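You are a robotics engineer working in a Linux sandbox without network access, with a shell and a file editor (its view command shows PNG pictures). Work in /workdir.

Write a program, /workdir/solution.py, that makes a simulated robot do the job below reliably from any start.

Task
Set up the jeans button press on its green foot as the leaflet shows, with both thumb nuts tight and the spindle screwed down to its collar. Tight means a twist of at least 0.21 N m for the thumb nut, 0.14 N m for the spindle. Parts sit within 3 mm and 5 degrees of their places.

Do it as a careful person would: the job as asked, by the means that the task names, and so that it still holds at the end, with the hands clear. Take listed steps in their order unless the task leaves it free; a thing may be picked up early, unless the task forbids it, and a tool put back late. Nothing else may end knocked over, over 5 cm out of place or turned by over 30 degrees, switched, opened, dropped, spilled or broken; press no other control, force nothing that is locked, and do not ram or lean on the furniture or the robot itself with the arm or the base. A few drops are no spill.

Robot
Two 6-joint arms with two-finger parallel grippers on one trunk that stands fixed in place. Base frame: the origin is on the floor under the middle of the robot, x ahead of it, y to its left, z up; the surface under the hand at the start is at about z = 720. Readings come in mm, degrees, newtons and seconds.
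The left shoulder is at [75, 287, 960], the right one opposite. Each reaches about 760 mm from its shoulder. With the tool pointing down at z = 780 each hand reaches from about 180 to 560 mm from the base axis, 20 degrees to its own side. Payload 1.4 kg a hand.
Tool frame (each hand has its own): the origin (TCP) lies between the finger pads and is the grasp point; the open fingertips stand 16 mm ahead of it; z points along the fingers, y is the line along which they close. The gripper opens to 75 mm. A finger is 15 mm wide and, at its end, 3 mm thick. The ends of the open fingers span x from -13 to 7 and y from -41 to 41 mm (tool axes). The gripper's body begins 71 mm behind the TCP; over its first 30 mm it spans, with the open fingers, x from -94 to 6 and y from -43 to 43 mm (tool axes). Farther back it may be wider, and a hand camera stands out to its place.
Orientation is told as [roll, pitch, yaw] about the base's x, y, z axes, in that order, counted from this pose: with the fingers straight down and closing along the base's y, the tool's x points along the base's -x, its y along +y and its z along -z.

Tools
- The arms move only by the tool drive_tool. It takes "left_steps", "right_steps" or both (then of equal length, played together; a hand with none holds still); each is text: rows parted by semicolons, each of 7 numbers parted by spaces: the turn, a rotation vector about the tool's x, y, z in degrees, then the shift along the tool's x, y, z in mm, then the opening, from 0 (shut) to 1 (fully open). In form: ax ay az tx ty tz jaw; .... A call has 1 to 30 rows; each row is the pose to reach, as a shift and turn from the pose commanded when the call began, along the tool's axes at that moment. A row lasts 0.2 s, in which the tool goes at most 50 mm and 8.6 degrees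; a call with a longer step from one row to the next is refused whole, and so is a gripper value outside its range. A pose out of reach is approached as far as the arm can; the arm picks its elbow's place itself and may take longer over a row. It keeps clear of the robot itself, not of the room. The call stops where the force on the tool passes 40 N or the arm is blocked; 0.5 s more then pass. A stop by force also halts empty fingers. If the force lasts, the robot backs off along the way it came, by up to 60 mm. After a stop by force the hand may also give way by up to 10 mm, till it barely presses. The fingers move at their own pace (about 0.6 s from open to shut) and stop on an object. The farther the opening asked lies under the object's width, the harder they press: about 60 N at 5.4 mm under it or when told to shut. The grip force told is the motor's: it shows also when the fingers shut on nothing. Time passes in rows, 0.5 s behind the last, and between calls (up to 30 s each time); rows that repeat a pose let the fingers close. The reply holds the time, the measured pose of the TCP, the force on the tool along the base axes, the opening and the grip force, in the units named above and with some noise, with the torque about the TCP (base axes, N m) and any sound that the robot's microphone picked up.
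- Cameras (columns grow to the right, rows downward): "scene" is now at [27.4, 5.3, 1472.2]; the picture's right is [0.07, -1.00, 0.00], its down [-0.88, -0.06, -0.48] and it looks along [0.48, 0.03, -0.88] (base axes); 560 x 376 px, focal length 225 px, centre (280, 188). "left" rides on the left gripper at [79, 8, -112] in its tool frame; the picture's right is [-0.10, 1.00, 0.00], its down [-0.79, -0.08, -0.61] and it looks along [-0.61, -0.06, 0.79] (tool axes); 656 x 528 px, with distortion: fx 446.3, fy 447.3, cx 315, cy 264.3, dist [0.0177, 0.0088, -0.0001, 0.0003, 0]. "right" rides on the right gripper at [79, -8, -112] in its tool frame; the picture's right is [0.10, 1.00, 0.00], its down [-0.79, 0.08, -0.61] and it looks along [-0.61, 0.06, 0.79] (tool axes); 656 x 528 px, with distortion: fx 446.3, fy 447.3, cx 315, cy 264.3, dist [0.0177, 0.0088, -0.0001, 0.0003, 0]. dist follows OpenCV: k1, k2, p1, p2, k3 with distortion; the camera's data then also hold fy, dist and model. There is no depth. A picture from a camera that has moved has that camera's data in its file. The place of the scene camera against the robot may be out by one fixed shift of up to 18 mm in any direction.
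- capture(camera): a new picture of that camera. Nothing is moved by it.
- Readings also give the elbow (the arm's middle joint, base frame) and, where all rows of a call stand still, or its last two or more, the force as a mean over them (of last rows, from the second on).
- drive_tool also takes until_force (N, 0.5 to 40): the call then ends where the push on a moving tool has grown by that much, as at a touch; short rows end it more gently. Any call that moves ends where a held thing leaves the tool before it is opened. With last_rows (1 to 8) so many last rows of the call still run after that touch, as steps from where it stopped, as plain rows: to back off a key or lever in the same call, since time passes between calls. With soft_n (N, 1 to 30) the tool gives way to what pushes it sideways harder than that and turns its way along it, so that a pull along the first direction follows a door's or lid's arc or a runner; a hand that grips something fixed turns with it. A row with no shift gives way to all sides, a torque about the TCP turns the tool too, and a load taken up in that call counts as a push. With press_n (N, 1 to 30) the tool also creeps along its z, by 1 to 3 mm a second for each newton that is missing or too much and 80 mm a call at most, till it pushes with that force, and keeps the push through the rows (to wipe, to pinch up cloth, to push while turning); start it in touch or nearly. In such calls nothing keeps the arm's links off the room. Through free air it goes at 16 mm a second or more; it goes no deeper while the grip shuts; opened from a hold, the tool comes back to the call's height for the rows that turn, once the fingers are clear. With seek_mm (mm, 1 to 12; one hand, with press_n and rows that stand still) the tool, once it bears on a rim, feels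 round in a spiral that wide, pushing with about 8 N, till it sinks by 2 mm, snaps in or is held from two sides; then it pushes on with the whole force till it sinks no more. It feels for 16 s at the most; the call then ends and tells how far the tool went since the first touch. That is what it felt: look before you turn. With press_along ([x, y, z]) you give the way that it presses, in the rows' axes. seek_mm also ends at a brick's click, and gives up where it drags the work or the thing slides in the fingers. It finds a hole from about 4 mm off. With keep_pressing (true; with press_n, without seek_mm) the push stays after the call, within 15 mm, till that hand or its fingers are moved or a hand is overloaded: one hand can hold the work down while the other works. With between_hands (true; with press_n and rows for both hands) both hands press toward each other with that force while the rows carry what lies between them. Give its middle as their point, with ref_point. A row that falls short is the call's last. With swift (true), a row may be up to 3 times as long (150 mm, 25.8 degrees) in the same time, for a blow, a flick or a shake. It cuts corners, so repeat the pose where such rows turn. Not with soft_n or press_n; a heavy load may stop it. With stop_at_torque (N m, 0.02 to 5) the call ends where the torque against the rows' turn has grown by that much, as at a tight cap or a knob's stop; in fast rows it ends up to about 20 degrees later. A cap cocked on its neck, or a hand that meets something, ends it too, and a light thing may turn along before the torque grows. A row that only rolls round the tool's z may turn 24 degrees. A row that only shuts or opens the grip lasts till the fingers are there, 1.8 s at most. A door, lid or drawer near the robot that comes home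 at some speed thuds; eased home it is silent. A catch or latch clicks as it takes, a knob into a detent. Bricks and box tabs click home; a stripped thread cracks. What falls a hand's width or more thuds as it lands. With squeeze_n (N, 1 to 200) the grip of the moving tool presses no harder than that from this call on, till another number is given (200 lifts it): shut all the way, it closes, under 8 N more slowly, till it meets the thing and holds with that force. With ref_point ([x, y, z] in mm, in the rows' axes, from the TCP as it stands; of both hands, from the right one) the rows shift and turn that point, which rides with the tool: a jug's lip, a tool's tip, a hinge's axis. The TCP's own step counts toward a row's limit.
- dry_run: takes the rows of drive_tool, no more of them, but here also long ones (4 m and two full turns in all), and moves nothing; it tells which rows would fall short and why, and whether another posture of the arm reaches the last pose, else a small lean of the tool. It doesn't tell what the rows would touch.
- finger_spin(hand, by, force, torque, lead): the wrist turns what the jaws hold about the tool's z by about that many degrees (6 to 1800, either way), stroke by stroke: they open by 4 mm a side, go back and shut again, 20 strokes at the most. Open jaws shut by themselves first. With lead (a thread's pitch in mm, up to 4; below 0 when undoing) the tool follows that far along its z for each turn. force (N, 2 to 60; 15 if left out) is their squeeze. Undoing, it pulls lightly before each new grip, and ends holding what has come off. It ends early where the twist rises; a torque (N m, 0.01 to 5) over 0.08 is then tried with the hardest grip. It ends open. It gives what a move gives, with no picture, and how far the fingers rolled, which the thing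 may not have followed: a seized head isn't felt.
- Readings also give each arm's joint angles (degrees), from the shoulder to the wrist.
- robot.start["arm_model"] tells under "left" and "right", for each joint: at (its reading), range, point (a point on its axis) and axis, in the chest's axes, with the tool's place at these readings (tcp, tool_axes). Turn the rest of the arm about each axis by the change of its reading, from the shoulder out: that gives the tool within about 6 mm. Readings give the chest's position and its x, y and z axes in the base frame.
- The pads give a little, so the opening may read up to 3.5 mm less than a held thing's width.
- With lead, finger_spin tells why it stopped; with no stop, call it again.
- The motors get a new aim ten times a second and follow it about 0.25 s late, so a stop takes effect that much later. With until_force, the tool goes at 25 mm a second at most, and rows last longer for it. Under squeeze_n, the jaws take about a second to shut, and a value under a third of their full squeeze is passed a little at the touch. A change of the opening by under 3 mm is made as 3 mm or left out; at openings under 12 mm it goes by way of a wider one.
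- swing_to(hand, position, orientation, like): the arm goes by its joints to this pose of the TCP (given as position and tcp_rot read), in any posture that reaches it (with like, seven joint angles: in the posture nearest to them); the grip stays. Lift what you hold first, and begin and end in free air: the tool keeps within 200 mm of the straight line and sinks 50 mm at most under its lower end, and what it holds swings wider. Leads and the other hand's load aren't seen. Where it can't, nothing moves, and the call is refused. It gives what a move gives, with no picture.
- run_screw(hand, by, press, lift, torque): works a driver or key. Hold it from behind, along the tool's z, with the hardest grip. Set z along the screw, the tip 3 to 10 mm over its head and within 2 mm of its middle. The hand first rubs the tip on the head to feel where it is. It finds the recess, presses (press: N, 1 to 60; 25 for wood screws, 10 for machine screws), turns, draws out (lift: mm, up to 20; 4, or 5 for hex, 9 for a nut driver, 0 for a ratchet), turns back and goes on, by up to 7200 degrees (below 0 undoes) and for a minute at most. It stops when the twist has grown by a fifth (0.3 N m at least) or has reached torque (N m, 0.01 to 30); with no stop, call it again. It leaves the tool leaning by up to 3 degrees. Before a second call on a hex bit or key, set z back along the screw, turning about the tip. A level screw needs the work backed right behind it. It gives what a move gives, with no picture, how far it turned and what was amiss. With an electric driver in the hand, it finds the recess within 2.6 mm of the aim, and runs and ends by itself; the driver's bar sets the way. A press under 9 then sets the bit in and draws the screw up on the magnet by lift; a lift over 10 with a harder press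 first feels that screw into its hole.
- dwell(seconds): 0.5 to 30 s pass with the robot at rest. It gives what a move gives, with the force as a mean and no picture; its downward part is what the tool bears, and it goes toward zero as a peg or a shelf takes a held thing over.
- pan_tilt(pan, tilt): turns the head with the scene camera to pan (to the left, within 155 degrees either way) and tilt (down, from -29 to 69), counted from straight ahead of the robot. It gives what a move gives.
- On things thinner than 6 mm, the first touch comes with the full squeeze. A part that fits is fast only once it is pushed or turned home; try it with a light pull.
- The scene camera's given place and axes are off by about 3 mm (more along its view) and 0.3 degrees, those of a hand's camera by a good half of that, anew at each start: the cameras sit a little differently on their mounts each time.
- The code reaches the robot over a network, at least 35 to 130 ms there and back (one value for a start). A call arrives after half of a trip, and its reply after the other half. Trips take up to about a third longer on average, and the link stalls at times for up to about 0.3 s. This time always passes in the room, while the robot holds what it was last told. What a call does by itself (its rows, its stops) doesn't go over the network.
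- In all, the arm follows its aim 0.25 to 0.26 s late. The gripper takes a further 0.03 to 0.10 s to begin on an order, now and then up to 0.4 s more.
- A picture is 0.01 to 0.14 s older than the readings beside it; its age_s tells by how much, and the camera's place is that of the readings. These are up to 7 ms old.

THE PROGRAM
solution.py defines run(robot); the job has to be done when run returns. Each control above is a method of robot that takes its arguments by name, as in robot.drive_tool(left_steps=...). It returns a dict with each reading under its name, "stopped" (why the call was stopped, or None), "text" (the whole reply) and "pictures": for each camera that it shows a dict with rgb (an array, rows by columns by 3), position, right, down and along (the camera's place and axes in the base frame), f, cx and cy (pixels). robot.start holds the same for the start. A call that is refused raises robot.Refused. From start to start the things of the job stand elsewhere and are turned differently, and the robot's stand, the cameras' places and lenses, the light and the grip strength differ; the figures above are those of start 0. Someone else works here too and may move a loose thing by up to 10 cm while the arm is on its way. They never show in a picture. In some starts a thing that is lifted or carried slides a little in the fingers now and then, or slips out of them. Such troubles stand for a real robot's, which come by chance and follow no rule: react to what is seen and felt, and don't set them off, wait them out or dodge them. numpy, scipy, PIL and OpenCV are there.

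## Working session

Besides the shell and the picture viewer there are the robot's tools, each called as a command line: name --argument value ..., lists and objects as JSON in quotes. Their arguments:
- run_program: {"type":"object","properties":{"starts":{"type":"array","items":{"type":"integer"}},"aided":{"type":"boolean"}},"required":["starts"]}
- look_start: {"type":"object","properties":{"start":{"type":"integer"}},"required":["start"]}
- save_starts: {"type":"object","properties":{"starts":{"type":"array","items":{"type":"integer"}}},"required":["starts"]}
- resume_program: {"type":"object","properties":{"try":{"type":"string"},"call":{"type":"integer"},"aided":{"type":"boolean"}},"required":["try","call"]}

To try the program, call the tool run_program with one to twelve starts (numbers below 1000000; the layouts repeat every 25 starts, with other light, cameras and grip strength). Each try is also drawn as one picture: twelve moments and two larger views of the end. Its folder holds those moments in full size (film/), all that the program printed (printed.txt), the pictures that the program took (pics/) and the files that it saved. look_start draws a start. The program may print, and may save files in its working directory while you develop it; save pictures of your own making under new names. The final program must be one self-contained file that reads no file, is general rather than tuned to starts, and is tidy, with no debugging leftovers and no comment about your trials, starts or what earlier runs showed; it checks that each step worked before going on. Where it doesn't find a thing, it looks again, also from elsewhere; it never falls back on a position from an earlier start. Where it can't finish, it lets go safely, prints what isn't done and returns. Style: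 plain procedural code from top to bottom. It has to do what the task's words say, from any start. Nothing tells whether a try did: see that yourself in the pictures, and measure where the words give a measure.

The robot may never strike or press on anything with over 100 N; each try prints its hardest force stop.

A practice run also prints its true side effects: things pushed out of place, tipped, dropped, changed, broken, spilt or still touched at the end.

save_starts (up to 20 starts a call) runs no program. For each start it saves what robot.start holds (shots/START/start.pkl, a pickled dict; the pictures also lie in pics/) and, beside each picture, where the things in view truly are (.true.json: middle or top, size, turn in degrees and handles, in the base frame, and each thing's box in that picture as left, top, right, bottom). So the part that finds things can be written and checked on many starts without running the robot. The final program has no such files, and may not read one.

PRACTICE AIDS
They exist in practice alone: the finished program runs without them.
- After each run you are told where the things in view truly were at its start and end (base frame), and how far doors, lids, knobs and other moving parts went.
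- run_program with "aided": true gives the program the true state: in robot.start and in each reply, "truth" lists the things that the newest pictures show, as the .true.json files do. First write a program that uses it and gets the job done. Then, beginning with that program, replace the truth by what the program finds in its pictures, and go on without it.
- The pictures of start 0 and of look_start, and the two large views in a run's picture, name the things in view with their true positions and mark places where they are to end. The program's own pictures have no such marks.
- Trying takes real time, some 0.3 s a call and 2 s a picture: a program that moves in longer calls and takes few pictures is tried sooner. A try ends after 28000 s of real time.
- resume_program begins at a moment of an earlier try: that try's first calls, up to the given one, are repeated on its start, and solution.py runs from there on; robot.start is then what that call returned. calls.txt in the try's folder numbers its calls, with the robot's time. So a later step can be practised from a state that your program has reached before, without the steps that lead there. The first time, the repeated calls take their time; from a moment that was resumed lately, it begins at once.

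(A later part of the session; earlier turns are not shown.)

```bash
cd /workdir; cat src/a_base.py; cat src/g_plan.py
```

```text
"""Sets up the jeans button press in the leaflet's order.

The head camera finds the parts. Each hand camera is calibrated on the fixed foot and then
measures the parts on the table, in the fingers and on the press by fitting their edges.
Lengths are in mm, angles in degrees, poses are 4 x 4 matrices.
"""
from functools import partial
from itertools import product

import cv2
import numpy as np
from scipy.spatial.transform import Rotation

TABLE = 720.0
SIDE = {'left': 1, 'right': -1}
STATE = {}


class Trouble(Exception):
    """A step has not worked."""


# ---------------------------------------------------------------- poses

def turn(vector):
    return Rotation.from_rotvec(vector, degrees=True).as_matrix()


def about(axis, angle):
    c, s = np.cos(np.radians(angle)), np.sin(np.radians(angle))
    i, j = (axis + 1) % 3, (axis + 2) % 3
    R = np.eye(3)
    R[i, i], R[i, j], R[j, i], R[j, j] = c, -s, s, c
    return R


def pose(R, p):
    T = np.eye(4)
    T[:3, :3], T[:3, 3] = R, p
    return T


def flat(x=0.0, y=0.0, z=0.0, yaw=0.0):
    return pose(about(2, yaw), [x, y, z])


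def inv(T):
    return pose(T[:3, :3].T, -T[:3, :3].T @ T[:3, 3])


def apply(T, points):
    return np.asarray(points, float) @ T[:3, :3].T + T[:3, 3]


def twist(x):
    return pose(turn(x[3:]), x[:3])


def untwist(T):
    return np.r_[T[:3, 3], Rotation.from_matrix(T[:3, :3]).as_rotvec(degrees=True)]


def yaw_of(T):
    return np.degrees(np.arctan2(-T[0, 1], T[1, 1]))


def lean_of(T):
    return np.degrees(np.arccos(np.clip(T[2, 2], -1, 1)))


def wrap(angle, period=360):
    return (angle + period / 2) % period - period / 2


def apart(A, B):
    return np.hypot(*(A[:2, 3] - B[:2, 3]))


# ---------------------------------------------------------------- the arms

DOWN = np.diag([-1.0, 1.0, -1.0])
WRIST_TO_TCP = np.array([44.0, 0.0, 166.3])
UPPER_ARM = 264.0
FOREARM = np.array([245.0, 0.0, 60.0])
WRIST_LINK = 74.0
JOINT_LOW = np.array([-140, -60, 24, -80, -80, -112])
JOINT_HIGH = np.array([140, 110, 168, 80, 80, 112])
HAND_BALLS = np.array([(-21, 0, -10, 53), (-41, 0, -73, 78), (89, 0, -122, 21)], float)   # middle and radius


def other(hand):
    return 'right' if hand == 'left' else 'left'


def arm_base(hand):
    return np.array([60.0, 300.0 * SIDE[hand], 960.0])


def heading(hand, point):
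    way = point[:2] - arm_base(hand)[:2]
    return np.degrees(np.arctan2(way[1], way[0]))


def aim(yaw, tilt):
    """The tool's axes with the fingers pointing down and leaning by tilt toward yaw."""
    return about(2, yaw) @ about(1, -tilt) @ DOWN


def chain(hand, q):
    """The tool's pose, and each joint's axis and a point on it."""
    R1 = about(2, q[0])
    shoulder = arm_base(hand) + R1 @ [20, 0, 0]
    elbow = shoulder + R1 @ about(1, q[1]) @ [0, 0, UPPER_ARM]
    knuckle = elbow + R1 @ about(1, q[1] + q[2] - 90) @ FOREARM
    R4 = R1 @ about(1, q[1] + q[2] + q[3] - 180)
    wrist = knuckle - R4[:, 2] * WRIST_LINK
    R5 = R4 @ about(0, q[4])
    R = R5 @ about(2, q[5]) @ DOWN
    axes = np.array([R1[:, 2], R1[:, 1], R1[:, 1], R1[:, 1], R4[:, 0], R5[:, 2]])
    points = np.array([arm_base(hand), shoulder, elbow, knuckle, wrist, wrist])
    return pose(R, wrist + R @ WRIST_TO_TCP), axes, points


def joints(hand, T):
    """The joint angles for a tool pose, elbow up. Out of reach, the elbow is straight."""
    wrist = T[:3, 3] - T[:3, :3] @ WRIST_TO_TCP - arm_base(hand)
    q0 = np.degrees(np.arctan2(wrist[1], wrist[0]))
    M = about(2, -q0) @ T[:3, :3] @ DOWN
    pitch = np.arctan2(M[0, 2], M[2, 2])
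    out = np.hypot(wrist[0], wrist[1]) + WRIST_LINK * np.sin(pitch) - 20
    up = wrist[2] + WRIST_LINK * np.cos(pitch)
    length = np.linalg.norm(FOREARM)
    bend = np.arccos(np.clip((out ** 2 + up ** 2 - UPPER_ARM ** 2 - length ** 2) / (2 * UPPER_ARM * length), -1, 1))
    q1 = np.arctan2(out, up) - np.arctan2(length * np.sin(bend), UPPER_ARM + length * np.cos(bend))
    q2 = bend + np.arctan2(FOREARM[2], FOREARM[0])
    roll = np.arcsin(np.clip(-M[1, 2], -1, 1))
    return np.r_[q0, np.degrees([q1, q2, pitch + np.pi - q1 - q2, roll, np.arctan2(M[1, 0], M[1, 1])])]


def off_body(hand, T):
    """How far the hand stays from the robot's platform, mast and shoulder at this true tool pose."""
    read = chain(hand, joints(hand, T) - STATE['errors'][OFFSETS[hand]])[0]
    x, y, z = apply(read, HAND_BALLS[:, :3]).T
    platform = np.linalg.norm(np.maximum([x - 155, np.abs(y) - 420, z - 856], 0), axis=0)
    shoulder = np.linalg.norm(np.maximum([np.hypot(x - 63, np.abs(y) - 300) - 47, z - 1018], 0), axis=0)
    return (np.min([platform, shoulder, np.hypot(x, y) - 70], axis=0) - HAND_BALLS[:, 3]).min()


def room(hand, T):
    """What the arm has to spare at this true tool pose: degrees in its tightest joint, or mm of reach or to the body."""
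    q = joints(hand, T) - STATE['errors'][OFFSETS[hand]]
    if joints(hand, T)[2] < 15:
        return -20.0
    reach = 129 * (np.cos(np.radians(JOINT_LOW[2] - 14)) - np.cos(np.radians(q[2] - 14)))
    return min((q - JOINT_LOW).min(), (JOINT_HIGH - q).min(), reach, off_body(hand, T) - 6)

# ---------------------------------------------------------------- choosing a grip

# below: how far the part hangs under its origin. pin: how much of that goes into a hole.
# period: the turn after which it looks the same (0: any). rims: the heights over its seat at which it has to
# find a hole or a post. leans: those at which it may come to rest after a fall. pitch: of its thread.
# tight: the twist that it needs, in N m. squeeze, turning: the grip for carrying and for turning it, in N.
# step: the turn between readings of the twist.
PARTS = {
    'die': dict(below=13, pin=13, period=0, squeeze=200, mass=0.08, rims=(12.5,), colour='black', leans=(0, 90, 30, 65, 180)),
    'sleeve': dict(below=0, pin=0, period=0, squeeze=15, mass=0.02, rims=(98, 70), colour='red', leans=(0, 90)),
    'plate': dict(below=12, pin=0, period=180, squeeze=200, mass=0.5, rims=(62, 33.5), colour='steel', leans=(0, 90, 180)),
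    'bridge': dict(below=0, pin=0, period=180, squeeze=200, mass=0.55, rims=(29,), colour='green', leans=(0, 90, 180)),
    'nut': dict(below=0, pin=0, period=0, squeeze=30, mass=0.07, rims=(11,), colour='brass', leans=(0, 90, 60, 180),
                pitch=1.25, tight=0.21, turning=45, step=30),
    'spindle': dict(below=45, pin=45, period=60, squeeze=200, mass=0.12, rims=(45,), colour='black', leans=(0, 77, 107, 180),
                    pitch=1.5, tight=0.14, turning=9, step=15),
}


def grip(name, width, tip, period=0, shift=0.0, roll=0.0):
    """A way to hold a part: its width there, the fingertips' height over its origin, the turn after which the
    grip fits again, how far it lies toward the part's near end and how far the tool leans sideways."""
    return dict(name=name, width=width, tip=tip, period=period, shift=shift, roll=roll, release=5 + abs(roll) / 2)


GRIPS = {g['name']: g for g in (grip('die', 28, 3), grip('sleeve', 26, 23), grip('plate', 32, 0, 180),
                                grip('bridge', 32, 4, 180), grip('nut', 28, 5.5), grip('spindle', 46, 22, 60))}
# These serve for a part that lies too far or too cramped for the usual grip.
OTHER_GRIPS = [grip('bridge', 28, 19), grip('plate', 32, 0, 180, shift=48), grip('plate', 32, 0, 180, shift=57),
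               grip('plate', 35, 1.5, 180, roll=24), grip('plate', 35, 1.5, 180, roll=-24),
               grip('sleeve', 26, 28, shift=3), grip('sleeve', 26, 2), grip('nut', 28, 8.5, shift=3)]
THREAD = 8.0   # the height over their seats at which the nuts and the spindle meet their threads
PAD_MIDDLE = np.array([0.0, 0.0, 8.0])
PAD_OVER_TIP = 8.6
SPARE_GAP = 18.0
TILTS, FAR_TILTS = [*range(5, 56, 5)], [58, 60, 62]


def gripper_points(gap):
    """Points on the surface of the fingers, the body, the wrist and the camera, in the tool's frame."""
    if gap not in STATE['clouds']:
        points = []
        for z in np.linspace(16, -58, 22):
            back = np.interp(-z, [-16, -13.5, 5, 26, 42, 55], [-4, -7, -22, -40, -60, -94])
            front = np.interp(-z, [-16, -12], [4, 7])
            thick = np.interp(-z, [-16, -2, 15, 22, 36, 58], [3, 4.7, 8, 11, 18, 28])
            for x in np.linspace(back, front, int((front - back) / 5) + 2):
                across = np.linspace(0, thick, int(thick / 5) + 2 if x in (back, front) else 2)
                points += [(x, side * (gap / 2 + y), z) for side in (-1, 1) for y in across]
        points += [(x, y, -58) for x in np.arange(-94, 8, 6) for y in np.arange(-gap / 2, gap / 2, 6)]
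        points += [(x, y, z) for z in (-71, -85, -101) for x in np.linspace(-94, 6, 15) for y in np.linspace(-43, 43, 13)
                   if x in (-94, 6) or abs(y) == 43]
        points += [(-44 + 36 * np.cos(a), 36 * np.sin(a), z) for z in range(-110, -210, -12) for a in np.arange(0, 6.2, 0.3)]
        points += [(x, y, -108) for x in range(0, 66, 7) for y in (-16, -8, 0, 8, 16)]
        points += [(86 + 10 * a - 7 * b, y, -121 + 7.6 * a + 9 * b) for a, b in product((-1, 0, 1), repeat=2) for y in range(-21, 22, 7)]
        STATE['clouds'][gap] = np.array(points, float)
    return STATE['clouds'][gap]


def beside(points, p):
    """How far points lie to the side of a prism."""
    return np.hypot(*np.maximum(np.abs(points[:, :2] - p['at']) - p['core'], 0).T) - p['radius']


def distance_to(points, things):
    return np.min([beside(apply(inv(place), points), p) for model, place in things for p in model], axis=0)


def clearance(T, gap, things):
    """The least distance between the gripper at T and the things, or the table beyond the fingertips."""
    local = gripper_points(round(gap))
    points = apply(T, local)
    low, tall = distance('thing', points), distance('tall', points)
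    least = min(points[local[:, 2] < -40, 2].min() - TABLE - 4, np.maximum(low, points[:, 2] - TABLE - 45).min(), tall.min() - 8)
    for model, place in things:
        top = place[2, 3] + max(p['z'][1] for p in model)
        near = points[(points[:, 2] < top + 12) & (np.hypot(*(points[:, :2] - place[:2, 3]).T) < 130)]
        if len(near):
            near = apply(inv(place), near)
            for p in model:
                if p['kind'] != 'hole':
                    least = min(least, np.maximum(beside(near, p), near[:, 2] - p['z'][1]).min())
    return least


def grip_pose(how, place, yaw, tilt):
    """The tool's pose that holds the part at place. The tilt counts from the part's axis."""
    R = aim(0, tilt)
    T = pose(R, [-how['shift'], 0, how['tip'] + PAD_OVER_TIP] - R @ PAD_MIDDLE)
    across = about(2, yaw)[:, 1] @ place[:3, :3]
    frame = place @ flat(z=7, yaw=np.degrees(np.arctan2(-across[0], across[1])))
    T = frame @ pose(about(0, how['roll']), 0) @ flat(z=-7) @ T
    if lean_of(place) > 20:
        tips = lowest(how['name'], place) + (8.5 if lean_of(place) < 160 else 2)
        T[2, 3] += max(0, tips + PAD_OVER_TIP - apply(T, PAD_MIDDLE)[2])
    return T


def grip_yaws(how, place):
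    """The tool's yaws at which the grip fits the part. A round part that lies is held across its axis."""
    if 20 < lean_of(place) < 160 and PARTS[how['name']]['period'] != 180:
        return np.degrees(np.arctan2(place[1, 2], place[0, 2])) + np.array([0, 180])
    return yaw_of(place) + np.arange(0, 360, how['period'] or 10)


def points_down(T):
    return T[2, 2] < -0.45 and abs(T[2, 1]) < 0.6


def ease(hand, T, rise, gap, things):
    """Rates a tool pose, with the way up from it: 0 where it can't be used, 1 where all is roomy."""
    spare = min(room(hand, T), room(hand, flat(z=rise) @ T)) if points_down(T) else 0
    if spare <= 0:
        return 0.0
    free = clearance(T, gap, things)
    return float(ramp(spare, -8, 24) * ramp(free, 0.5, 4) * ramp(free, -20, 8))


def behind_post(hand, T, place):
    """Whether a post hides a part at place from the hand's camera."""
    ray = apply(inv(foot_place()), np.linspace(place[:3, 3], apply(T, STATE['mount'][hand][:3, 3]), 20))
    ray = ray[(ray[:, 2] < STUD_TOP) & (np.hypot(*(ray - ray[0])[:, :2].T) > 25)]
    return bool((np.hypot(np.abs(ray[:, 0]) - POST_X, ray[:, 1]) < 17).any())


def best_yaw(hand, how, place, tilt, rise, spare_gap, things):
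    """The easiest way to hold a part at place with this tilt: (ease, yaw)."""
    rated = []
    for yaw in grip_yaws(how, place):
        off = abs(wrap(yaw - heading(hand, place[:3, 3])))
        T = grip_pose(how, place, yaw, tilt)
        rating = ease(hand, T, rise, how['width'] + spare_gap, things) if off < 135 else 0
        if rating and not how['period'] and behind_post(hand, T, place):
            rating *= 0.3
        rated.append((rating * (1 - off / 600), yaw))
    return max(rated)


def stroke_range(hand, how, place, tilt, rise, things):
    """The widest range of yaws through which the hand can turn a part at place: (from, to), clockwise."""
    best, start = (0, 0), None
    for yaw in heading(hand, place[:3, 3]) + np.arange(110, -111, -10):
        if ease(hand, grip_pose(how, place, yaw, tilt), rise, how['width'] + 14, things) < 0.4:
            start = None
        else:
            start = yaw if start is None else start
            best = max(best, (start, yaw), key=lambda r: r[0] - r[1])
    return best


def grips_for(name, tilts=TILTS, usual=15, job='take'):
    """Each grip for a part, with each hand and tilt. Rated best are the usual grip and tilt, and what has not failed."""
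    ways = []
    for how, hand, tilt in product([GRIPS[name]] + OTHER_GRIPS, SIDE, tilts):
        if how['name'] == name:
            failures = sum(hand == plan['hand'] and abs(tilt - plan['tilt']) < 10 for plan in STATE['tried'][job])
            rating = (1 if how is GRIPS[name] else 0.35) * 0.7 ** failures / (1 + ((abs(tilt) - usual) / 40) ** 2)
            ways.append(dict(name=name, how=how, hand=hand, tilt=tilt, ease=rating))
    return ways


def ways_to_seat(name, seat):
    """The grips with which the part can be put on its seat, with their ease and the tool's yaw there."""
    rise, things, seat, ways = PARTS[name]['rims'][0] + 15, press_things() + loose_things(), foot_place() @ seat, []
    for way in grips_for(name):
        how, hand, tilt = way['how'], way['hand'], way['tilt']
        if name == 'nut':
            yaw, last = stroke_range(hand, how, seat, tilt, rise, things)
            rating = float(ramp(yaw - last, 30, 130) * ramp(yaw - last, -900, 220))
        elif how is GRIPS[name] or name == 'plate':
            free = dict(how, period=0) if name == 'spindle' else how
            rating, yaw = best_yaw(hand, free, flat(z=3) @ seat, tilt, rise, how['release'], things)
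        else:
            continue
        if rating:
            ways.append(dict(way, ease=way['ease'] * rating, seat_yaw=yaw))
    return ways


def plan_grip(place, ways):
    """The best of these ways for a part that lies at place, with the tool's yaw there. None if there is none."""
    things = press_things() + loose_things(but=place)
    best = dict(ease=0.0)
    for way in sorted(ways, key=lambda way: -way['ease']):
        if way['ease'] > best['ease']:
            rating, yaw = best_yaw(way['hand'], way['how'], place, way['tilt'], PARTS[way['name']]['below'] + 25, SPARE_GAP, things)
            if rating * way['ease'] > best['ease']:
                best = dict(way, ease=rating * way['ease'], yaw=yaw)
    return best if best['ease'] else None


def free_spots(name, hand):
    """Points on the table with room around them for this part, those within easy reach of both hands first."""
    need = 105 if PARTS[name]['period'] else 65
    spots = np.array([(x, y, TABLE) for x in range(290, 560, 30) for y in range(-420, 421, 30)], float)
    spare = np.minimum(distance('edge', spots), distance_to(spots, press_things() + loose_things()))
    cost = np.hypot(spots[:, 0] - 360, spots[:, 1] / 2) + 6 * np.maximum(need - spare, 0)
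    usable = (spare > need - 30) & (np.hypot(*(spots - arm_base(hand))[:, :2].T) < 520)
    return [spots[i] for i in np.argsort(cost) if usable[i]][:24:3]


def plan_down(plan, T, lean, onward):
    """For a part that the tool holds at T: a pose of the tool that puts it on the table at about this lean,
    where one of the onward ways (if any are given) can take it. None if there is none."""
    name, hand, held = plan['name'], plan['hand'], plan['held']
    things, across = press_things() + loose_things(but=T @ held), about(2, yaw_of(T))[:, 1]
    tipped = [pose(turn(angle * across), 0) @ T for angle in sorted(range(-100, 101, 5), key=abs)]
    tipped = sorted((U for U in tipped if abs(lean_of(U @ held) - lean) < 12), key=lambda U: abs(lean_of(U @ held) - lean) // 2)
    for U in filter(points_down, tipped):
        for spot, swing in product(free_spots(name, hand), (0, -30, 30, -60, 60, -90, 90, -120, 120)):
            R = about(2, heading(hand, spot) + swing - yaw_of(U))
            down = resting_on(name, R @ (U @ held)[:3, :3], spot) @ inv(held)
            if ease(hand, flat(z=-4) @ down, 40, plan['how']['width'] + SPARE_GAP, things) > 0.45:
                then = plan_grip(resting_on(name, R @ (tipped[0] @ held)[:3, :3], spot), onward)
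                if not onward or (then and then['ease'] > 0.1):
                    return down
    return None


def plan_relay(name, place, ways):
    """A way to put a part down again so that it lies better: upright where one of these ways can take it, else on its
    side and ready to be raised. None if there is none."""
    lean, stands = lean_of(place), name != 'spindle'
    tilts = TILTS + FAR_TILTS if lean < 20 else range(-175, 181, 5)
    plans = filter(None, (plan_grip(place, [way]) for way in grips_for(name, tilts, lean)))
    plans = sorted(plans, key=lambda plan: -plan['ease'])
    goals = [(0, ways)] * stands
    if lean > 20 and PARTS[name]['period'] != 180:
        goals.append((PARTS[name]['leans'][1], grips_for(name, range(-40, 51, 5)) if stands else ways))
    for (lean, onward), plan in product(goals, plans):
        T = grip_pose(plan['how'], place, plan['yaw'], plan['tilt'])
        down = plan_down(dict(plan, held=inv(T) @ place), T, lean, onward)
        if down is not None:
            return dict(plan, down=down, ease=0.01 * plan['ease'])
    return None


def plan_take(name, place, ways):
    """The best way to take a part at place. One that has fallen over is stood up first, if it can stand."""
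    direct = plan_grip(place, ways) if lean_of(place) < 45 or name == 'spindle' else None
    return direct or plan_relay(name, place, ways)


def viewpoint(hand, point, yaw, tilt, z):
    """A tool pose at height z from which the camera sees point just beyond the fingertips."""
    R = aim(yaw, tilt)
    seat = STATE['mount'][hand]
    ray, eye = R @ seat[:3, :3] @ [0, -0.22, 1], R @ seat[:3, 3]
    return pose(R, point - eye + ray * (z + eye[2] - point[2]) / ray[2])


def best_viewpoint(hand, point, yaw, tilt, z):
    """The viewpoint within reach that is nearest to this yaw and tilt."""
    ahead = heading(hand, point)
    options = [(abs(wrap(y - yaw)) + 2 * abs(t - tilt), y, t) for y in [yaw, *(ahead + np.arange(-90, 91, 15))]
               for t in range(0, 45, 5)]
    for _, y, t in sorted(options):
        T = viewpoint(hand, point, y, t, z)
        if room(hand, T) > 8 and clearance(T, FULL_GAP, []) > 12:
            return T
    return None
```

```bash
cd /workdir; cat e9.py
```

```text
from sub import sub
sub('a_base.py',"from scipy.spatial.transform import Rotation","from scipy.spatial import KDTree\nfrom scipy.spatial.transform import Rotation")
sub('g_plan.py',"colour='steel', leans=(0, 90, 180))","colour='steel', leans=(0, 60, 90, 180))")
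sub('g_plan.py','''THREAD = 8.0''','''# With these a long part is taken that lies on its back or its side.
TURNING_GRIPS = [grip(name, width, tip, 180, shift, roll) for shift in (45, -45) for name, width, tip, roll in (
    ('plate', 32, 2, 180), ('plate', 14, 9, 90), ('plate', 14, 9, -90),
    ('bridge', 32, 4, 180), ('bridge', 18, 11, 90), ('bridge', 18, 11, -90))]
THREAD = 8.0''')
sub('g_plan.py','''    R = aim(0, tilt)
    T = pose(R, [-how['shift'], 0, how['tip'] + PAD_OVER_TIP] - R @ PAD_MIDDLE)
    across = about(2, yaw)[:, 1] @ place[:3, :3]
    frame = place @ flat(z=7, yaw=np.degrees(np.arctan2(-across[0], across[1])))
    T = frame @ pose(about(0, how['roll']), 0) @ flat(z=-7) @ T
''','''    R, middle = aim(0, tilt), np.mean(MODELS[how['name']][0]['z'])
    T = pose(R, [-how['shift'], 0, how['tip'] + PAD_OVER_TIP - middle] - R @ PAD_MIDDLE)
    along, across = about(2, yaw).T[:2] @ place[:3, :3]
    turned = 180 * (along[0] < 0) if how['period'] == 180 else np.degrees(np.arctan2(-across[0], across[1]))
    T = place @ flat(z=middle, yaw=turned) @ pose(about(0, how['roll']), 0) @ T
''')
sub('g_plan.py','''    if 20 < lean_of(place) < 160 and PARTS[how['name']]['period'] != 180:
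        return np.degrees(np.arctan2(place[1, 2], place[0, 2])) + np.array([0, 180])
''','''    if how['period'] == 180 or (20 < lean_of(place) < 160 and not is_long(how['name'])):
        x, y, _ = place[:3, 0 if is_long(how['name']) else 2]
        return np.degrees(np.arctan2(y, x)) + np.array([0, 180])
''')
sub('g_plan.py','''def gripper_points(gap):''','''def is_long(name):
    return PARTS[name]['period'] == 180


def gripper_points(gap):''')
sub('g_plan.py',"def grips_for(name, tilts=TILTS, usual=15, job='take'):","def grips_for(name, tilts=TILTS, usual=15, job='take', grips=(*GRIPS.values(), *OTHER_GRIPS)):")
sub('g_plan.py',"product([GRIPS[name]] + OTHER_GRIPS, SIDE, tilts)","product(grips, SIDE, tilts)")
s=open('src/g_plan.py').read()
a=s.index('def plan_relay'); b=s.index('def viewpoint')
s=s[:a]+'''def usable(place, ways):
    """Those of the ways that can take a part at place, the best first."""
    return sorted(filter(None, (plan_grip(place, [way]) for way in ways)), key=lambda plan: -plan['ease'])


def plan_relay(place, ways, goals):
    """One of the ways, with a pose that puts the part down again for the first goal that can be met.
    A goal is a lean and the onward ways. None if there is none."""
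    for (lean, onward), plan in product(goals, usable(place, ways)):
        T = grip_pose(plan['how'], place, plan['yaw'], plan['tilt'])
        down = plan_down(dict(plan, held=inv(T) @ place), T, lean, onward)
        if down is not None:
            return dict(plan, down=down, ease=0.01 * plan['ease'])
    return None


def hands_apart(A, B, gaps):
    """The least distance between two grippers with these poses and openings."""
    return KDTree(apply(A, gripper_points(gaps[0]))).query(apply(B, gripper_points(gaps[1])))[0].min()


def plan_meeting(plan, held, ways):
    """One of the ways in which the other hand can take the held part over, with the part's pose in the air."""
    for way, yaw in product(sorted(ways, key=lambda way: -way['ease']), (0, 180)):
        giver, taker = inv(held), grip_pose(way['how'], flat(), yaw, way['tilt'])
        gaps = [round(p['how']['width'] + SPARE_GAP) for p in (plan, way)]
        if way['hand'] == plan['hand'] or way['how']['roll'] or any(
                hands_apart(giver @ flat(z=-a), taker @ flat(z=-b), gaps) < 7 for a, b in ((0, 0), (0, 30), (30, 0), (0, 70), (70, 0))):
            continue

        def spare(place):
            hands = [(plan['hand'], place @ giver), (way['hand'], place @ taker)]
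            return min(min(room(hand, T), room(hand, T @ flat(z=-70)), SIDE[hand] * apply(T, -WRIST_TO_TCP)[1] - 60) for hand, T in hands)

        place = max((pose(about(2, a) @ about(0, b), MEETING) for a in range(0, 360, 30) for b in range(0, 360, 30)), key=spare)
        if spare(place) > 12:
            return dict(way, held=inv(taker), meeting=place)
    return None


def plan_turn_over(name, place, ways):
    """A way to take a long part that lies on its back or side, and to pass it to the other hand the right way up."""
    grips = grips_for(name, grips=TURNING_GRIPS)
    givers = [giver for giver in grips if any(way['hand'] != giver['hand'] for way in ways)]
    for plan in usable(place, givers)[:12]:
        taker = plan_meeting(plan, inv(grip_pose(plan['how'], place, plan['yaw'], plan['tilt'])) @ place, ways)
        if taker:
            return dict(plan, taker=taker)
    return plan_relay(place, grips, [(lean_of(place), givers)])


def plan_take(name, place, ways):
    """The best way to take a part at place. One that lies badly is first put down upright where one of the ways can
    take it, or else on its side and ready to be raised."""
    lean, stands = lean_of(place), name != 'spindle'
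    if lean > 45 and is_long(name):
        return plan_turn_over(name, place, ways)
    direct = plan_grip(place, ways) if lean < 45 or not stands else None
    if direct or lean < 20 or is_long(name):
        return direct or plan_relay(place, grips_for(name, TILTS + FAR_TILTS), [(0, ways)] * stands)
    lying = (PARTS[name]['leans'][1], grips_for(name, range(-40, 51, 5)) if stands else ways)
    return plan_relay(place, grips_for(name, range(-175, 181, 5), lean), [(0, ways)] * stands + [lying])


'''+s[b:]
s=s.replace("SPARE_GAP = 18.0\n","SPARE_GAP = 18.0\nMEETING = np.array([400.0, 0.0, TABLE + 270])\n")
open('src/g_plan.py','w').write(s)
sub('i_take.py','''def take(name, seat):''','''def hand_over(plan):
    """Passes the held part to the other hand, which takes the weight bit by bit. Returns that hand's plan."""
    giver, taker, name = plan['hand'], plan['taker']['hand'], plan['name']
    onward = plan['taker']
    carry(plan, onward['meeting'] @ inv(plan['held']))
    in_hand(look(giver), plan, 2)
    place = tool(giver) @ plan['held']
    travel(taker, place @ inv(onward['held']) @ flat(z=-70), onward['how']['width'] + SPARE_GAP)
    for back in (30, 0):
        view = look(taker)
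        cover = np.zeros_like(view['hidden'])
        for pixel in project(view, apply(inv(view['camera']) @ tool(giver), gripper_points(round(gap_of(giver))))):
            cv2.circle(cover, tuple(np.clip(pixel, -99, 999).astype(int).tolist()), 12, 1, -1)
        ...
''')
```

```bash
cd /workdir; cat src/b_models.py src/c_vision.py
```

```text
# ---------------------------------------------------------------- shapes of the parts

def prism(x, half_x, half_y, radius, z0, z1, colour, kind='solid', lobes=0.0):
    """An upright prism with rounded corners. Its kind is 'solid', 'hole', 'cover' (edges unused)
    or 'under' (in the shadow, with edges unused, while the part is upright)."""
    core = np.array([half_x - radius, half_y - radius], float)
    count = int(np.clip(round(radius * 1.1), 2, 18))
    bow = (np.arange(count) + 0.5) / count * np.pi / 2
    bow = np.c_[np.cos(bow), np.sin(bow)]
    rim, out = [], []
    for quarter in range(4):
        a, b = core if quarter % 2 == 0 else core[::-1]
        n = int(round(b / 1.6))
        side = np.c_[np.full(n, a + radius), ((np.arange(n) + 0.5) / max(n, 1) * 2 - 1) * b]
        R = about(2, 90 * quarter)[:2, :2]
        rim.append(np.r_[side, [a, b] + radius * bow] @ R.T)
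        out.append(np.r_[np.tile([1.0, 0.0], (n, 1)), bow] @ R.T)
    rim, out = np.vstack(rim), np.vstack(out)
    if lobes:
        rim = rim - out * lobes * (1 - np.cos(6 * np.arctan2(rim[:, 1:], rim[:, :1]))) / 2
        out = (np.roll(rim, -1, 0) - np.roll(rim, 1, 0))[:, ::-1] * [1, -1]
        out /= np.linalg.norm(out, axis=1, keepdims=True)
    return dict(at=np.array([x, 0.0]), core=core, radius=radius, z=(z0, z1), colour=colour, kind=kind,
                rim=rim + [x, 0], out=out, lobes=lobes)


def rod(x, radius, z0, z1, colour, kind='solid', lobes=0.0):
    return prism(x, radius, radius, radius, z0, z1, colour, kind, lobes)


def moved(model, x, z, yaw=0):
    """The model shifted, with its lobes turned by yaw."""
    R = about(2, yaw)[:2, :2]
    model = [dict(p, rim=p['rim'] @ R.T, out=p['out'] @ R.T) if p['lobes'] else p for p in model]
    return [dict(p, at=p['at'] + [x, 0], rim=p['rim'] + [x, 0], z=(p['z'][0] + z, p['z'][1] + z)) for p in model]


POST_X, FOOT_TOP, POST_TOP, STUD_TOP = 52.0, 22.0, 92.0, 120.0
DIE_X, SPINDLE_X, BLOCK_TOP, COLLAR_Z, REST_TOP = -45.0, 40.0, 36.0, 49.0, 22.0
MODELS = {
    'foot': [prism(0, 79.8, 39.85, 8.1, 0.6, 21.7, 'green'), prism(0, 103.6, 15.6, 2, 0.6, 6.3, 'green'),
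             rod(0, 9.4, 0, 21.7, 'black', 'hole')]
            + [rod(s * POST_X, 6.95, 21.7, 91.2, 'steel') for s in (-1, 1)]
            + [rod(s * POST_X, 3.9, 91.2, 119.6, 'steel') for s in (-1, 1)],
    'die': [rod(0, 13.8, 0.3, 13.4, 'black'), rod(0, 7.9, -13, 0, 'black')],
    'sleeve': [rod(0, 12.8, 0.3, 35.8, 'red'), rod(0, 7.5, 0, 35.8, 'black', 'hole')],
    'plate': [prism(0, 67.85, 15.85, 5.9, 0.3, 13.8, 'steel'), rod(0, 9, -12, 0, 'black', 'under')]
             + [rod(s * POST_X, 8.5, 0, 14, 'steel', 'hole') for s in (-1, 1)],
    'bridge': [prism(0, 67.9, 15.9, 6.3, 0.3, 18, 'green'), rod(0, 13.8, 18, 25.6, 'brass'),
               rod(0, 6.3, 0, 25.6, 'black', 'hole')] + [rod(s * POST_X, 4.6, 0, 18, 'black', 'hole') for s in (-1, 1)],
    'nut': [rod(0, 13.55, 5.5, 15.6, 'brass'), rod(0, 10, 0, 5.5, 'brass', 'under'), rod(0, 4.15, 0, 15.9, 'black', 'hole')],
    'spindle': [rod(0, 5.9, -45, 0, 'steel'), rod(0, 10.85, 0, 5, 'steel'), rod(0, 6.9, 5, 22.5, 'steel'),
                rod(0, 24.35, 22.5, 37.6, 'black', lobes=4.1)],
    'block': [prism(0, 84.8, 24.8, 3.9, 0.5, 35.7, 'wood')],
    'rest': [prism(0, 59.8, 24.8, 1, 0.3, 5.2, 'wood')] + [prism(s * 30, 5.8, 22.6, 1, 5.2, 21.8, 'wood') for s in (-1, 1)],
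}
MODELS['spindle'] = moved(MODELS['spindle'], 0, 0, 30)
POST = moved(MODELS['foot'][4::2], -POST_X, 0)
# The parts that wait in a holder, and their places in it.
HOLDERS = {'die': ('block', flat(DIE_X, 0, BLOCK_TOP)), 'spindle': ('block', flat(SPINDLE_X, 0, COLLAR_Z)),
           'plate': ('rest', flat(z=REST_TOP))}

# Top and side colours, in a picture where the table is 170.
PAINT = {'green': ((58, 104, 76), (40, 76, 54)), 'red': ((140, 42, 42), (112, 26, 26)),
         'brass': ((185, 138, 50), (135, 98, 36)), 'wood': ((165, 122, 78), (122, 86, 52)),
         'steel': ((108, 108, 110), (100, 100, 100)), 'black': ((56, 56, 58), (36, 36, 38))}



def upper(name):
    """A part's model without the pin or shank that sticks in a hole."""
    return [p for p in MODELS[name] if p['z'][1] > 0 or p['kind'] == 'under']


def holder(name):
    """What a part is looked for as, and its place in that."""
    return HOLDERS[name] if name in HOLDERS and name not in STATE['taken'] else (name, flat())


def model_of(name, but=None):
    """A thing's model, with the parts that it still holds."""
    held = [(part, holder(part)[1]) for part in HOLDERS if part not in (name, but) and holder(part)[0] == name]
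    return MODELS[name] + [p for part, inside in held for p in moved(upper(part), inside[0, 3], inside[2, 3])]


def lowest(name, place):
    return min(apply(place, np.c_[p['rim'], np.full(len(p['rim']), z)])[:, 2].min() for p in MODELS[name] for z in p['z'])


def middle_of(name, place):
    widest = max(MODELS[name], key=lambda p: p['radius'] + p['core'][0])
    return apply(place, [0, 0, np.mean(widest['z'])])


def resting_on(name, R, point):
    """The pose of a part with these axes that rests on the point's level, with its middle over the point."""
    T = pose(R, 0)
    return flat(*(point - middle_of(name, T))[:2], point[2] - lowest(name, T)) @ T

# ---------------------------------------------------------------- pictures

FINGER_FRONT = np.array([(7, 0, -70), (7, 0, 12), (4, 0, 16), (4, 3, 16), (7, 3.5, 12), (7, 4.7, 2),
                         (7, 8, -15), (7, 11, -22), (7, 18, -36), (7, 36, -70)], float)
FINGER_PAD = np.array([(7, 0, -70), (7, 0, 12), (4, 0, 16), (-4, 0, 16), (-7, 0, 13.5), (-22.5, 0, -5),
                       (-76, 0, -70)], float)
FACES = np.r_[[(np.cos(a), np.sin(a), 0) for a in np.arange(24) * np.pi / 12], [(0, 0, 1), (0, 0, -1)]]
FAR_RIM, NEAR_RIM, BOTTOM_RIM, OUTLINE, HOLE_RIM = range(5)
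EDGE_WEIGHT = np.array([1, 0.6, 0.7, 1, 0.8])


def ramp(x, zero, one):
    return np.clip((x - zero) / (one - zero), 0, 1)


def camera_pose(picture):
    U, _, V = np.linalg.svd(np.array([picture['right'], picture['down'], picture['along']]).T)
    return pose(U @ V, picture['position'])


def prepare(picture):
    """A view: the picture balanced on the table's white, its colour maps and its lens."""
    rgb = cv2.GaussianBlur(picture['rgb'].astype(np.float32), (0, 0), 0.7)
    pixels = rgb[::4, ::4].reshape(-1, 3)
    top = pixels.max(1)
    pale = (pixels.min(1) > 0.7 * top) & (top > 70) & (top < 250)
    white = np.median(pixels[pale], 0) if pale.sum() > 200 else np.full(3, 170.0)
    rgb = rgb * (170 / white).astype(np.float32)
    r, g, b = cv2.split(cv2.GaussianBlur(rgb, (0, 0), 0.6))
    level = np.maximum(np.maximum(r, g), b) + 10
    warm = ramp((r - b) / level, 0.18, 0.35) * ramp(g / (r + 1), 0.42, 0.55)
    tint = dict(green=ramp((g - np.maximum(r, 0.85 * b)) / level, 0.07, 0.25), brass=warm, wood=warm,
                red=ramp((r - 1.6 * np.maximum(g, b)) / level, 0.1, 0.35), dark=ramp(level, 200, 20),
                black=ramp(level, 110, 70) * ramp(np.abs(r - g) + np.abs(g - b), 30, 15))
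    tint['steel'] = 1 - np.clip(tint['green'] + tint['red'] + warm, 0, 1)
    return dict(rgb=rgb, tint=tint, hidden=np.zeros(r.shape, np.uint8), camera=camera_pose(picture),
                f=np.array([picture['f'], picture.get('fy', picture['f'])]),
                centre=np.array([picture['cx'], picture['cy']]), dist=np.array(picture.get('dist', np.zeros(5)), float))


def project(view, points):
    """Pixels of points given in the camera's frame."""
    x = points[:, :2] / np.maximum(points[:, 2:], 5)
    r2 = np.minimum((x * x).sum(1, keepdims=True), 2)
    k1, k2, p1, p2, k3 = view['dist']
    x = x * (1 + r2 * (k1 + r2 * (k2 + r2 * k3))) + 2 * x[:, :1] * x[:, 1:] * [p1, p2] + (r2 + 2 * x * x) * [p2, p1]
    return x * view['f'] + view['centre']


def onto_level(view, pixel, z):
    """Where the ray through a pixel meets the height z."""
    x = np.asarray(pixel, float)
    guess = (x - view['centre']) / view['f']
    for _ in range(3):
        guess = guess + (x - project(view, np.array([[*guess * 100, 100]]))[0]) / view['f']
    ray, eye = view['camera'][:3, :3] @ [*guess, 1], view['camera'][:3, 3]
    return eye + ray * (z - eye[2]) / min(ray[2], -0.05)


def fill(image, pixels, value=1):
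    cv2.fillPoly(image, [np.round(np.clip(pixels, -5000, 5000) * 16).astype(np.int32)], value, shift=4)


def finger_mask(view, mount, gap):
    """The part of a hand camera's picture that the gripper covers."""
    mask = np.zeros_like(view['hidden'])
    for side in (-1, 1):
        for face in (FINGER_FRONT, FINGER_PAD):
            fill(mask, project(view, apply(inv(mount), (face + [0, gap / 2, 0]) * [1, side, 1])))
    a, b = project(view, apply(inv(mount), [(-35, -60, -48), (-35, 60, -48)]))
    way = (b - a) / np.linalg.norm(b - a) * 1000
    fill(mask, np.array([a - way, b + way, b + way + [0, 2000], a - way + [0, 2000]]))
    return mask


def outlines(view, model, T):
    """For each prism, the farthest first: itself, and the pixels of its nearer end and of its outline."""
    eye = inv(T)[2, 3]
    for p in sorted(model, key=lambda p: (min(eye - p['z'][0], p['z'][1] - eye, 0), p['kind'] == 'hole')):
        far, near = (project(view, apply(T, np.c_[p['rim'], np.full(len(p['rim']), z)]))
                     for z in p['z'][::1 if eye > np.mean(p['z']) else -1])
        both = near if p['kind'] == 'hole' else np.r_[far, near]
        yield p, near, cv2.convexHull(both.astype(np.float32))[:, 0]


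def silhouette(view, model, place):
    mask = np.zeros_like(view['hidden'])
    for _, _, outline in outlines(view, model, inv(view['camera']) @ place):
        fill(mask, outline)
    return mask


def grown(mask, pixels):
    return cv2.dilate(mask, cv2.getStructuringElement(cv2.MORPH_ELLIPSE, (2 * pixels + 1, 2 * pixels + 1)))


def features(rgb):
    """Colour and darkness, all zero on the bare table."""
    r, g, b = cv2.split(rgb)
    total = r + g + b + 45
    return cv2.merge([3 * (r - g) / total, 2 * (g - b) / total, 0.7 * np.clip(1 - total / 555, 0, 1)])


def search(view, model, place, span, yaws=(0,), shrink=2):
    """Slides a painted model over the picture. Returns the best likeness (1 is perfect) and that place."""
    best = (0.0, place)
    if 'features' not in view:
        seen = (view['hidden'] == 0).astype(np.float32)
        view['features'] = np.dstack([features(view['rgb']) * seen[..., None], seen])
    height, width = view['hidden'].shape
    for yaw in yaws:
        turned = flat(*place[:3, 3], yaw) @ pose(place[:3, :3], 0)
        T = inv(view['camera']) @ turned
        shapes = list(outlines(view, model, T))
        pixels = np.vstack([outline for _, _, outline in shapes])
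        band = 3 * shrink
        low = np.maximum(np.floor(pixels.min(0)) - band, -span).astype(int)
        size = (np.minimum(pixels.max(0) + band, [width + span, height + span]) - low).astype(int) // shrink + 1
        if T[2, 3] < 40 or size.min() < 4:
            continue
        canvas = np.full((3 * size[1], 3 * size[0], 4), (170, 170, 170, 0), np.float32)
        for p, end, outline in shapes:
            for face, colour in zip((outline, end), PAINT[p['colour']][::-1 if abs(place[2, 2]) > 0.7 else 1]):
                fill(canvas, (face - low + 0.5) * 3 / shrink - 0.5, (*colour, 1))
        canvas = cv2.GaussianBlur(cv2.resize(canvas, tuple(size), interpolation=cv2.INTER_AREA), (0, 0), 1.0 / shrink)
        wanted = features(canvas[..., :3].copy())
        near = grown((canvas[..., 3] > 0.3).astype(np.uint8), 3).astype(np.float32)
        steps = span // shrink
        corner = np.float32([[1, 0, steps * shrink - low[0]], [0, 1, steps * shrink - low[1]]])
        patch = cv2.warpAffine(view['features'], corner, tuple((size + 2 * steps) * shrink))
        patch = cv2.resize(patch, tuple(size + 2 * steps), interpolation=cv2.INTER_AREA)
        there, energy = patch[..., :3].copy(), (wanted ** 2).sum(2)
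        likeness = 2 * cv2.matchTemplate(there, wanted, cv2.TM_CCORR) / (
            cv2.matchTemplate((there ** 2).sum(2), near, cv2.TM_CCORR)
            + cv2.matchTemplate(0.15 + 0.85 * patch[..., 3], energy, cv2.TM_CCORR) + 1e-3)
        row, column = np.unravel_index(likeness.argmax(), likeness.shape)
        if likeness[row, column] > best[0]:
            middle = apply(turned, [0, 0, np.mean(model[0]['z'])])
            pixel = project(view, apply(inv(view['camera']), [middle]))[0] + (np.array([column, row]) - steps) * shrink
            best = (float(likeness[row, column]), flat(*(onto_level(view, pixel, middle[2]) - middle)) @ turned)
    return best


def edges(model, eye, upright):
    """Points on the edges that show from eye, with their tangents, outward ways, prisms and roles."""
    found = []

    def add(points, tangent, outward, index, role):
        n = len(points)
        found.append(np.c_[points, np.broadcast_to(tangent, (n, 3)), np.broadcast_to(outward, (n, 3)),
                           np.full(n, index), np.broadcast_to(role, n)])

    for index, p in enumerate(model):
        z0, z1 = p['z']
        if p['kind'] == 'cover' or (p['kind'] == 'under' and upright):
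            continue
        out = np.c_[p['out'], np.zeros(len(p['out']))]
        along = np.cross([0, 0, 1], out)
        for z, way in ((z1, 1), (z0, -1)):
            rim = np.c_[p['rim'], np.full(len(out), z)]
            facing, end_shows = ((eye - rim) * out).sum(1) > 0, (eye[2] - z) * way > 0
            if end_shows and p['kind'] == 'hole':
                add(rim, along, -out, index, HOLE_RIM)
            elif end_shows:
                add(rim, along, out, index, np.where(facing, NEAR_RIM, FAR_RIM))
            elif p['kind'] != 'hole':
                add(rim[facing], along[facing], out[facing] + [0, 0, way], index, BOTTOM_RIM)
        middle = p['at'] - eye[:2]
        if p['kind'] == 'hole' or p['lobes'] or np.linalg.norm(np.maximum(np.abs(middle) - p['core'], 0)) < p['radius'] + 1:
            continue
        corners = middle + p['core'] * [(1, 1), (-1, 1), (-1, -1), (1, -1)]
        ahead = np.arctan2(middle[1], middle[0])
        bearing = wrap(np.arctan2(corners[:, 1], corners[:, 0]) - ahead, 2 * np.pi)
        half = np.arcsin(np.minimum(p['radius'] / np.hypot(*corners.T), 1))
        count = max(2, int((z1 - z0) / 2))
        heights = z0 + (z1 - z0) * (np.arange(count) + 0.5) / count
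        for side in (-1, 1):
            k = np.argmax(side * bearing + half)
            angle = ahead + bearing[k] + side * (half[k] + np.pi / 2)
            way = np.array([np.cos(angle), np.sin(angle), 0])
            line = np.c_[np.tile(eye[:2] + corners[k] + p['radius'] * way[:2], (count, 1)), heights]
            add(line, [0, 0, 1], way, index, OUTLINE)
    found = np.vstack(found)
    start, way = found[:, :3] @ FACES.T, (eye - found[:, :3]) @ FACES.T
    way[np.abs(way) < 1e-9] = 1e-9
    shows = np.ones(len(found), bool)
    for index, p in enumerate(model):
        if p['kind'] != 'hole':
            sides = FACES[:24, :2] @ p['at'] + np.abs(FACES[:24, :2]) @ p['core'] + p['radius']
            t = (np.r_[sides, p['z'][1] - 0.2, -p['z'][0] - 0.2] - start) / way
            misses = np.where(way < 0, t, 0).max(1).clip(0) >= np.where(way > 0, t, 1).min(1)
            shows &= misses | (found[:, 9] == index)
    found = found[shows]
    return found[:, :3], found[:, 3:6], found[:, 6:9], found[:, 9].astype(int), found[:, 10].astype(int)


def edge_field(view):
    """The picture's edges at half size, each as the cosine and sine of twice its direction."""
    dx, dy = (cv2.Sobel(view['rgb'], cv2.CV_32F, *order, scale=0.125) for order in ((1, 0), (0, 1)))
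    energy = (dx * dx + dy * dy).sum(2) + 1e-3
    strength = ramp(np.sqrt(energy) / (view['rgb'].mean(2) + 30), 0.02, 0.08) * (view['hidden'] == 0) / energy
    field = np.dstack([(dy * dy - dx * dx).sum(2), -2 * (dx * dy).sum(2)]) * strength[..., None]
    return cv2.GaussianBlur(field.astype(np.float32), (0, 0), 1.5)[::2, ::2]


def search_edges(view, field, model, place, span, level=True):
    """Slides the model's edges over the picture's, at its level or else across the view. Returns the best
    likeness and that place."""
    T = inv(view['camera']) @ place
    points, tangents = edges(model, inv(T)[:3, 3], lean_of(place) < 45)[:2]
    pixels = project(view, apply(T, points))
    angles = 2 * np.arctan2(*(project(view, apply(T, points + tangents)) - pixels).T[::-1])
    spots = np.round(np.clip(pixels, -200, 900) / 2).astype(int)
    low, size, steps = spots.min(0), np.ptp(spots, axis=0) + 1, span // 2
    wanted = np.zeros((*size[::-1], 2), np.float32)
    np.add.at(wanted, tuple((spots - low).T[::-1]), np.c_[np.cos(angles), np.sin(angles)])
    patch = cv2.warpAffine(field, np.float32([[1, 0, steps - low[0]], [0, 1, steps - low[1]]]), tuple(size + 2 * steps))
    _, likeness, _, shift = cv2.minMaxLoc(cv2.matchTemplate(patch, wanted, cv2.TM_CCORR))
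    middle, shift = points.mean(0), 2 * (np.array(shift) - steps)
    if level:
        way = onto_level(view, project(view, apply(T, [middle]))[0] + shift, apply(place, middle)[2]) - apply(place, middle)
    else:
        way = view['camera'][:3, :2] @ (shift / view['f']) * apply(T, middle)[2]
    return likeness / len(points), flat(*way) @ place


def sample(image, pixels):
    return cv2.remap(image, pixels.astype(np.float32), None, cv2.INTER_LINEAR, borderMode=cv2.BORDER_REPLICATE)


def match_edges(view, model, T, reach, hidden):
    """Looks across each edge of the model for the picture's edge, up to reach pixels away."""
    points, tangents, outward, index, role = edges(model, inv(T)[:3, 3], lean_of(view['camera'] @ T) < 45)
    pixels = project(view, apply(T, points))
    shows = ((pixels > 4) & (pixels < np.array(hidden.shape[::-1]) - 5)).all(1)
    shows[shows] = hidden[tuple(np.round(pixels[shows, ::-1]).astype(int).T)] == 0
    if shows.sum() < 8:
        return None
    points, tangents, outward, index, role, pixels = (a[shows] for a in (points, tangents, outward, index, role, pixels))
    along = project(view, apply(T, points + 0.2 * tangents)) - pixels
    along /= np.linalg.norm(along, axis=1, keepdims=True) + 1e-9
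    normal = np.c_[-along[:, 1], along[:, 0]]
    normal[((project(view, apply(T, points + 0.2 * outward)) - pixels) * normal).sum(1) < 0] *= -1
    steps = np.arange(-2 * reach - 6, 2 * reach + 7) * 0.5
    grid = pixels[:, None] + steps[None, :, None] * normal[:, None]
    profile = sum(sample(view['rgb'], grid + k * along[:, None]) for k in (-1.2, 0, 1.2)) / 3
    slope = np.linalg.norm(profile[:, 7:-5] - profile[:, 5:-7], axis=2)
    contrast = slope / ((profile[:, 7:-5] + profile[:, 5:-7]).mean(2) / 2 + 30)
    likely = np.ones_like(slope)
    for i in np.unique(index):
        p, mine = model[i], index == i
        dark_hole = p['kind'] == 'hole' and p['colour'] == 'black'
        tint = sample(view['tint']['dark' if dark_hole else p['colour']], grid[mine])
        inside, outside = tint[:, 1:-11], tint[:, 11:-1]
        if dark_hole:
            likely[mine] = np.clip(0.15 + 4 * (outside - inside), 0.1, 1)
        elif p['colour'] == 'steel':
            likely[mine] = np.clip(0.6 + inside - outside, 0.1, 1)
        else:
            likely[mine] = np.where(role[mine, None] == NEAR_RIM, 0.7 * np.minimum(inside, outside),
                                    np.clip(1.75 * inside - 1.5 * outside, 0, 1))
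    peak = np.zeros_like(slope, bool)
    peak[:, 1:-1] = (slope[:, 1:-1] >= slope[:, :-2]) & (slope[:, 1:-1] > slope[:, 2:])
    steps = steps[6:-6]
    score = peak * likely * contrast / (contrast + 0.12) * np.exp(-0.5 * (steps / (0.8 * reach)) ** 2)
    score *= sample(hidden, grid[:, 6:-6]) == 0
    rows, best = np.arange(len(score)), score.argmax(1).clip(1, len(steps) - 2)
    before, at, after = (slope[rows, best + k] for k in (-1, 0, 1))
    shift = steps[best] + 0.25 * np.clip((before - after) / np.minimum(before - 2 * at + after, -1e-6), -1, 1)
    weight = np.where(score[rows, best] > 0.08, np.minimum(score[rows, best] / 0.5, 1), 0) * EDGE_WEIGHT[role]
    return dict(points=points, normal=normal, pixels=pixels + shift[:, None] * normal, weight=weight, index=index)


def edge_errors(view, T, match):
    """How far each matched edge lies from the model's, and how that changes with the model's pose."""
    points = apply(T, match['points'])
    scaled = match['normal'] * view['f']
    z = points[:, 2:]
    slope = np.c_[scaled / z, -(scaled * points[:, :2]).sum(1, keepdims=True) / z ** 2] @ T[:3, :3]
    errors = ((match['pixels'] - project(view, points)) * match['normal']).sum(1)
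    return errors, np.c_[slope, np.radians(np.cross(match['points'], slope))]


def fit(view, model, expected, sigma, start=None, reaches=(10, 6, 4, 3, 2), hidden=None):
    """The place at which the model's edges lie on the picture's. Sigma tells how sure the expected place is,
    along and about the base's axes."""
    hidden = view['hidden'] if hidden is None else hidden
    level = np.kron(np.eye(2), expected[:3, :3]) / np.array(sigma, float)[:, None]
    prior = level.T @ level
    T0 = inv(view['camera']) @ expected
    T = T0 if start is None else inv(view['camera']) @ start
    for reach in reaches:
        match = match_edges(view, model, T, reach, hidden)
        if match is None:
            return dict(place=expected, good=0, share=0.0)
        for scale in (0.6, 0.35, 0.25):
            errors, J = edge_errors(view, T, match)
            weight = match['weight'] / (1 + (errors / max(scale * reach, 0.5)) ** 2) ** 2 / max(1, 0.1 * reach ** 2)
            info = J.T @ (J * weight[:, None])
            T = T @ twist(np.linalg.solve(info + prior, J.T @ (weight * errors) - prior @ untwist(inv(T0) @ T)))
    good = (np.abs(edge_errors(view, T, match)[0]) < 1) & (match['weight'] > 0)
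    view.setdefault('drawn', []).append((T, dict(points=match['points'].astype(np.float16)), good))  #D
    return dict(place=view['camera'] @ T, info=info, good=int(good.sum()), share=good.mean())
```

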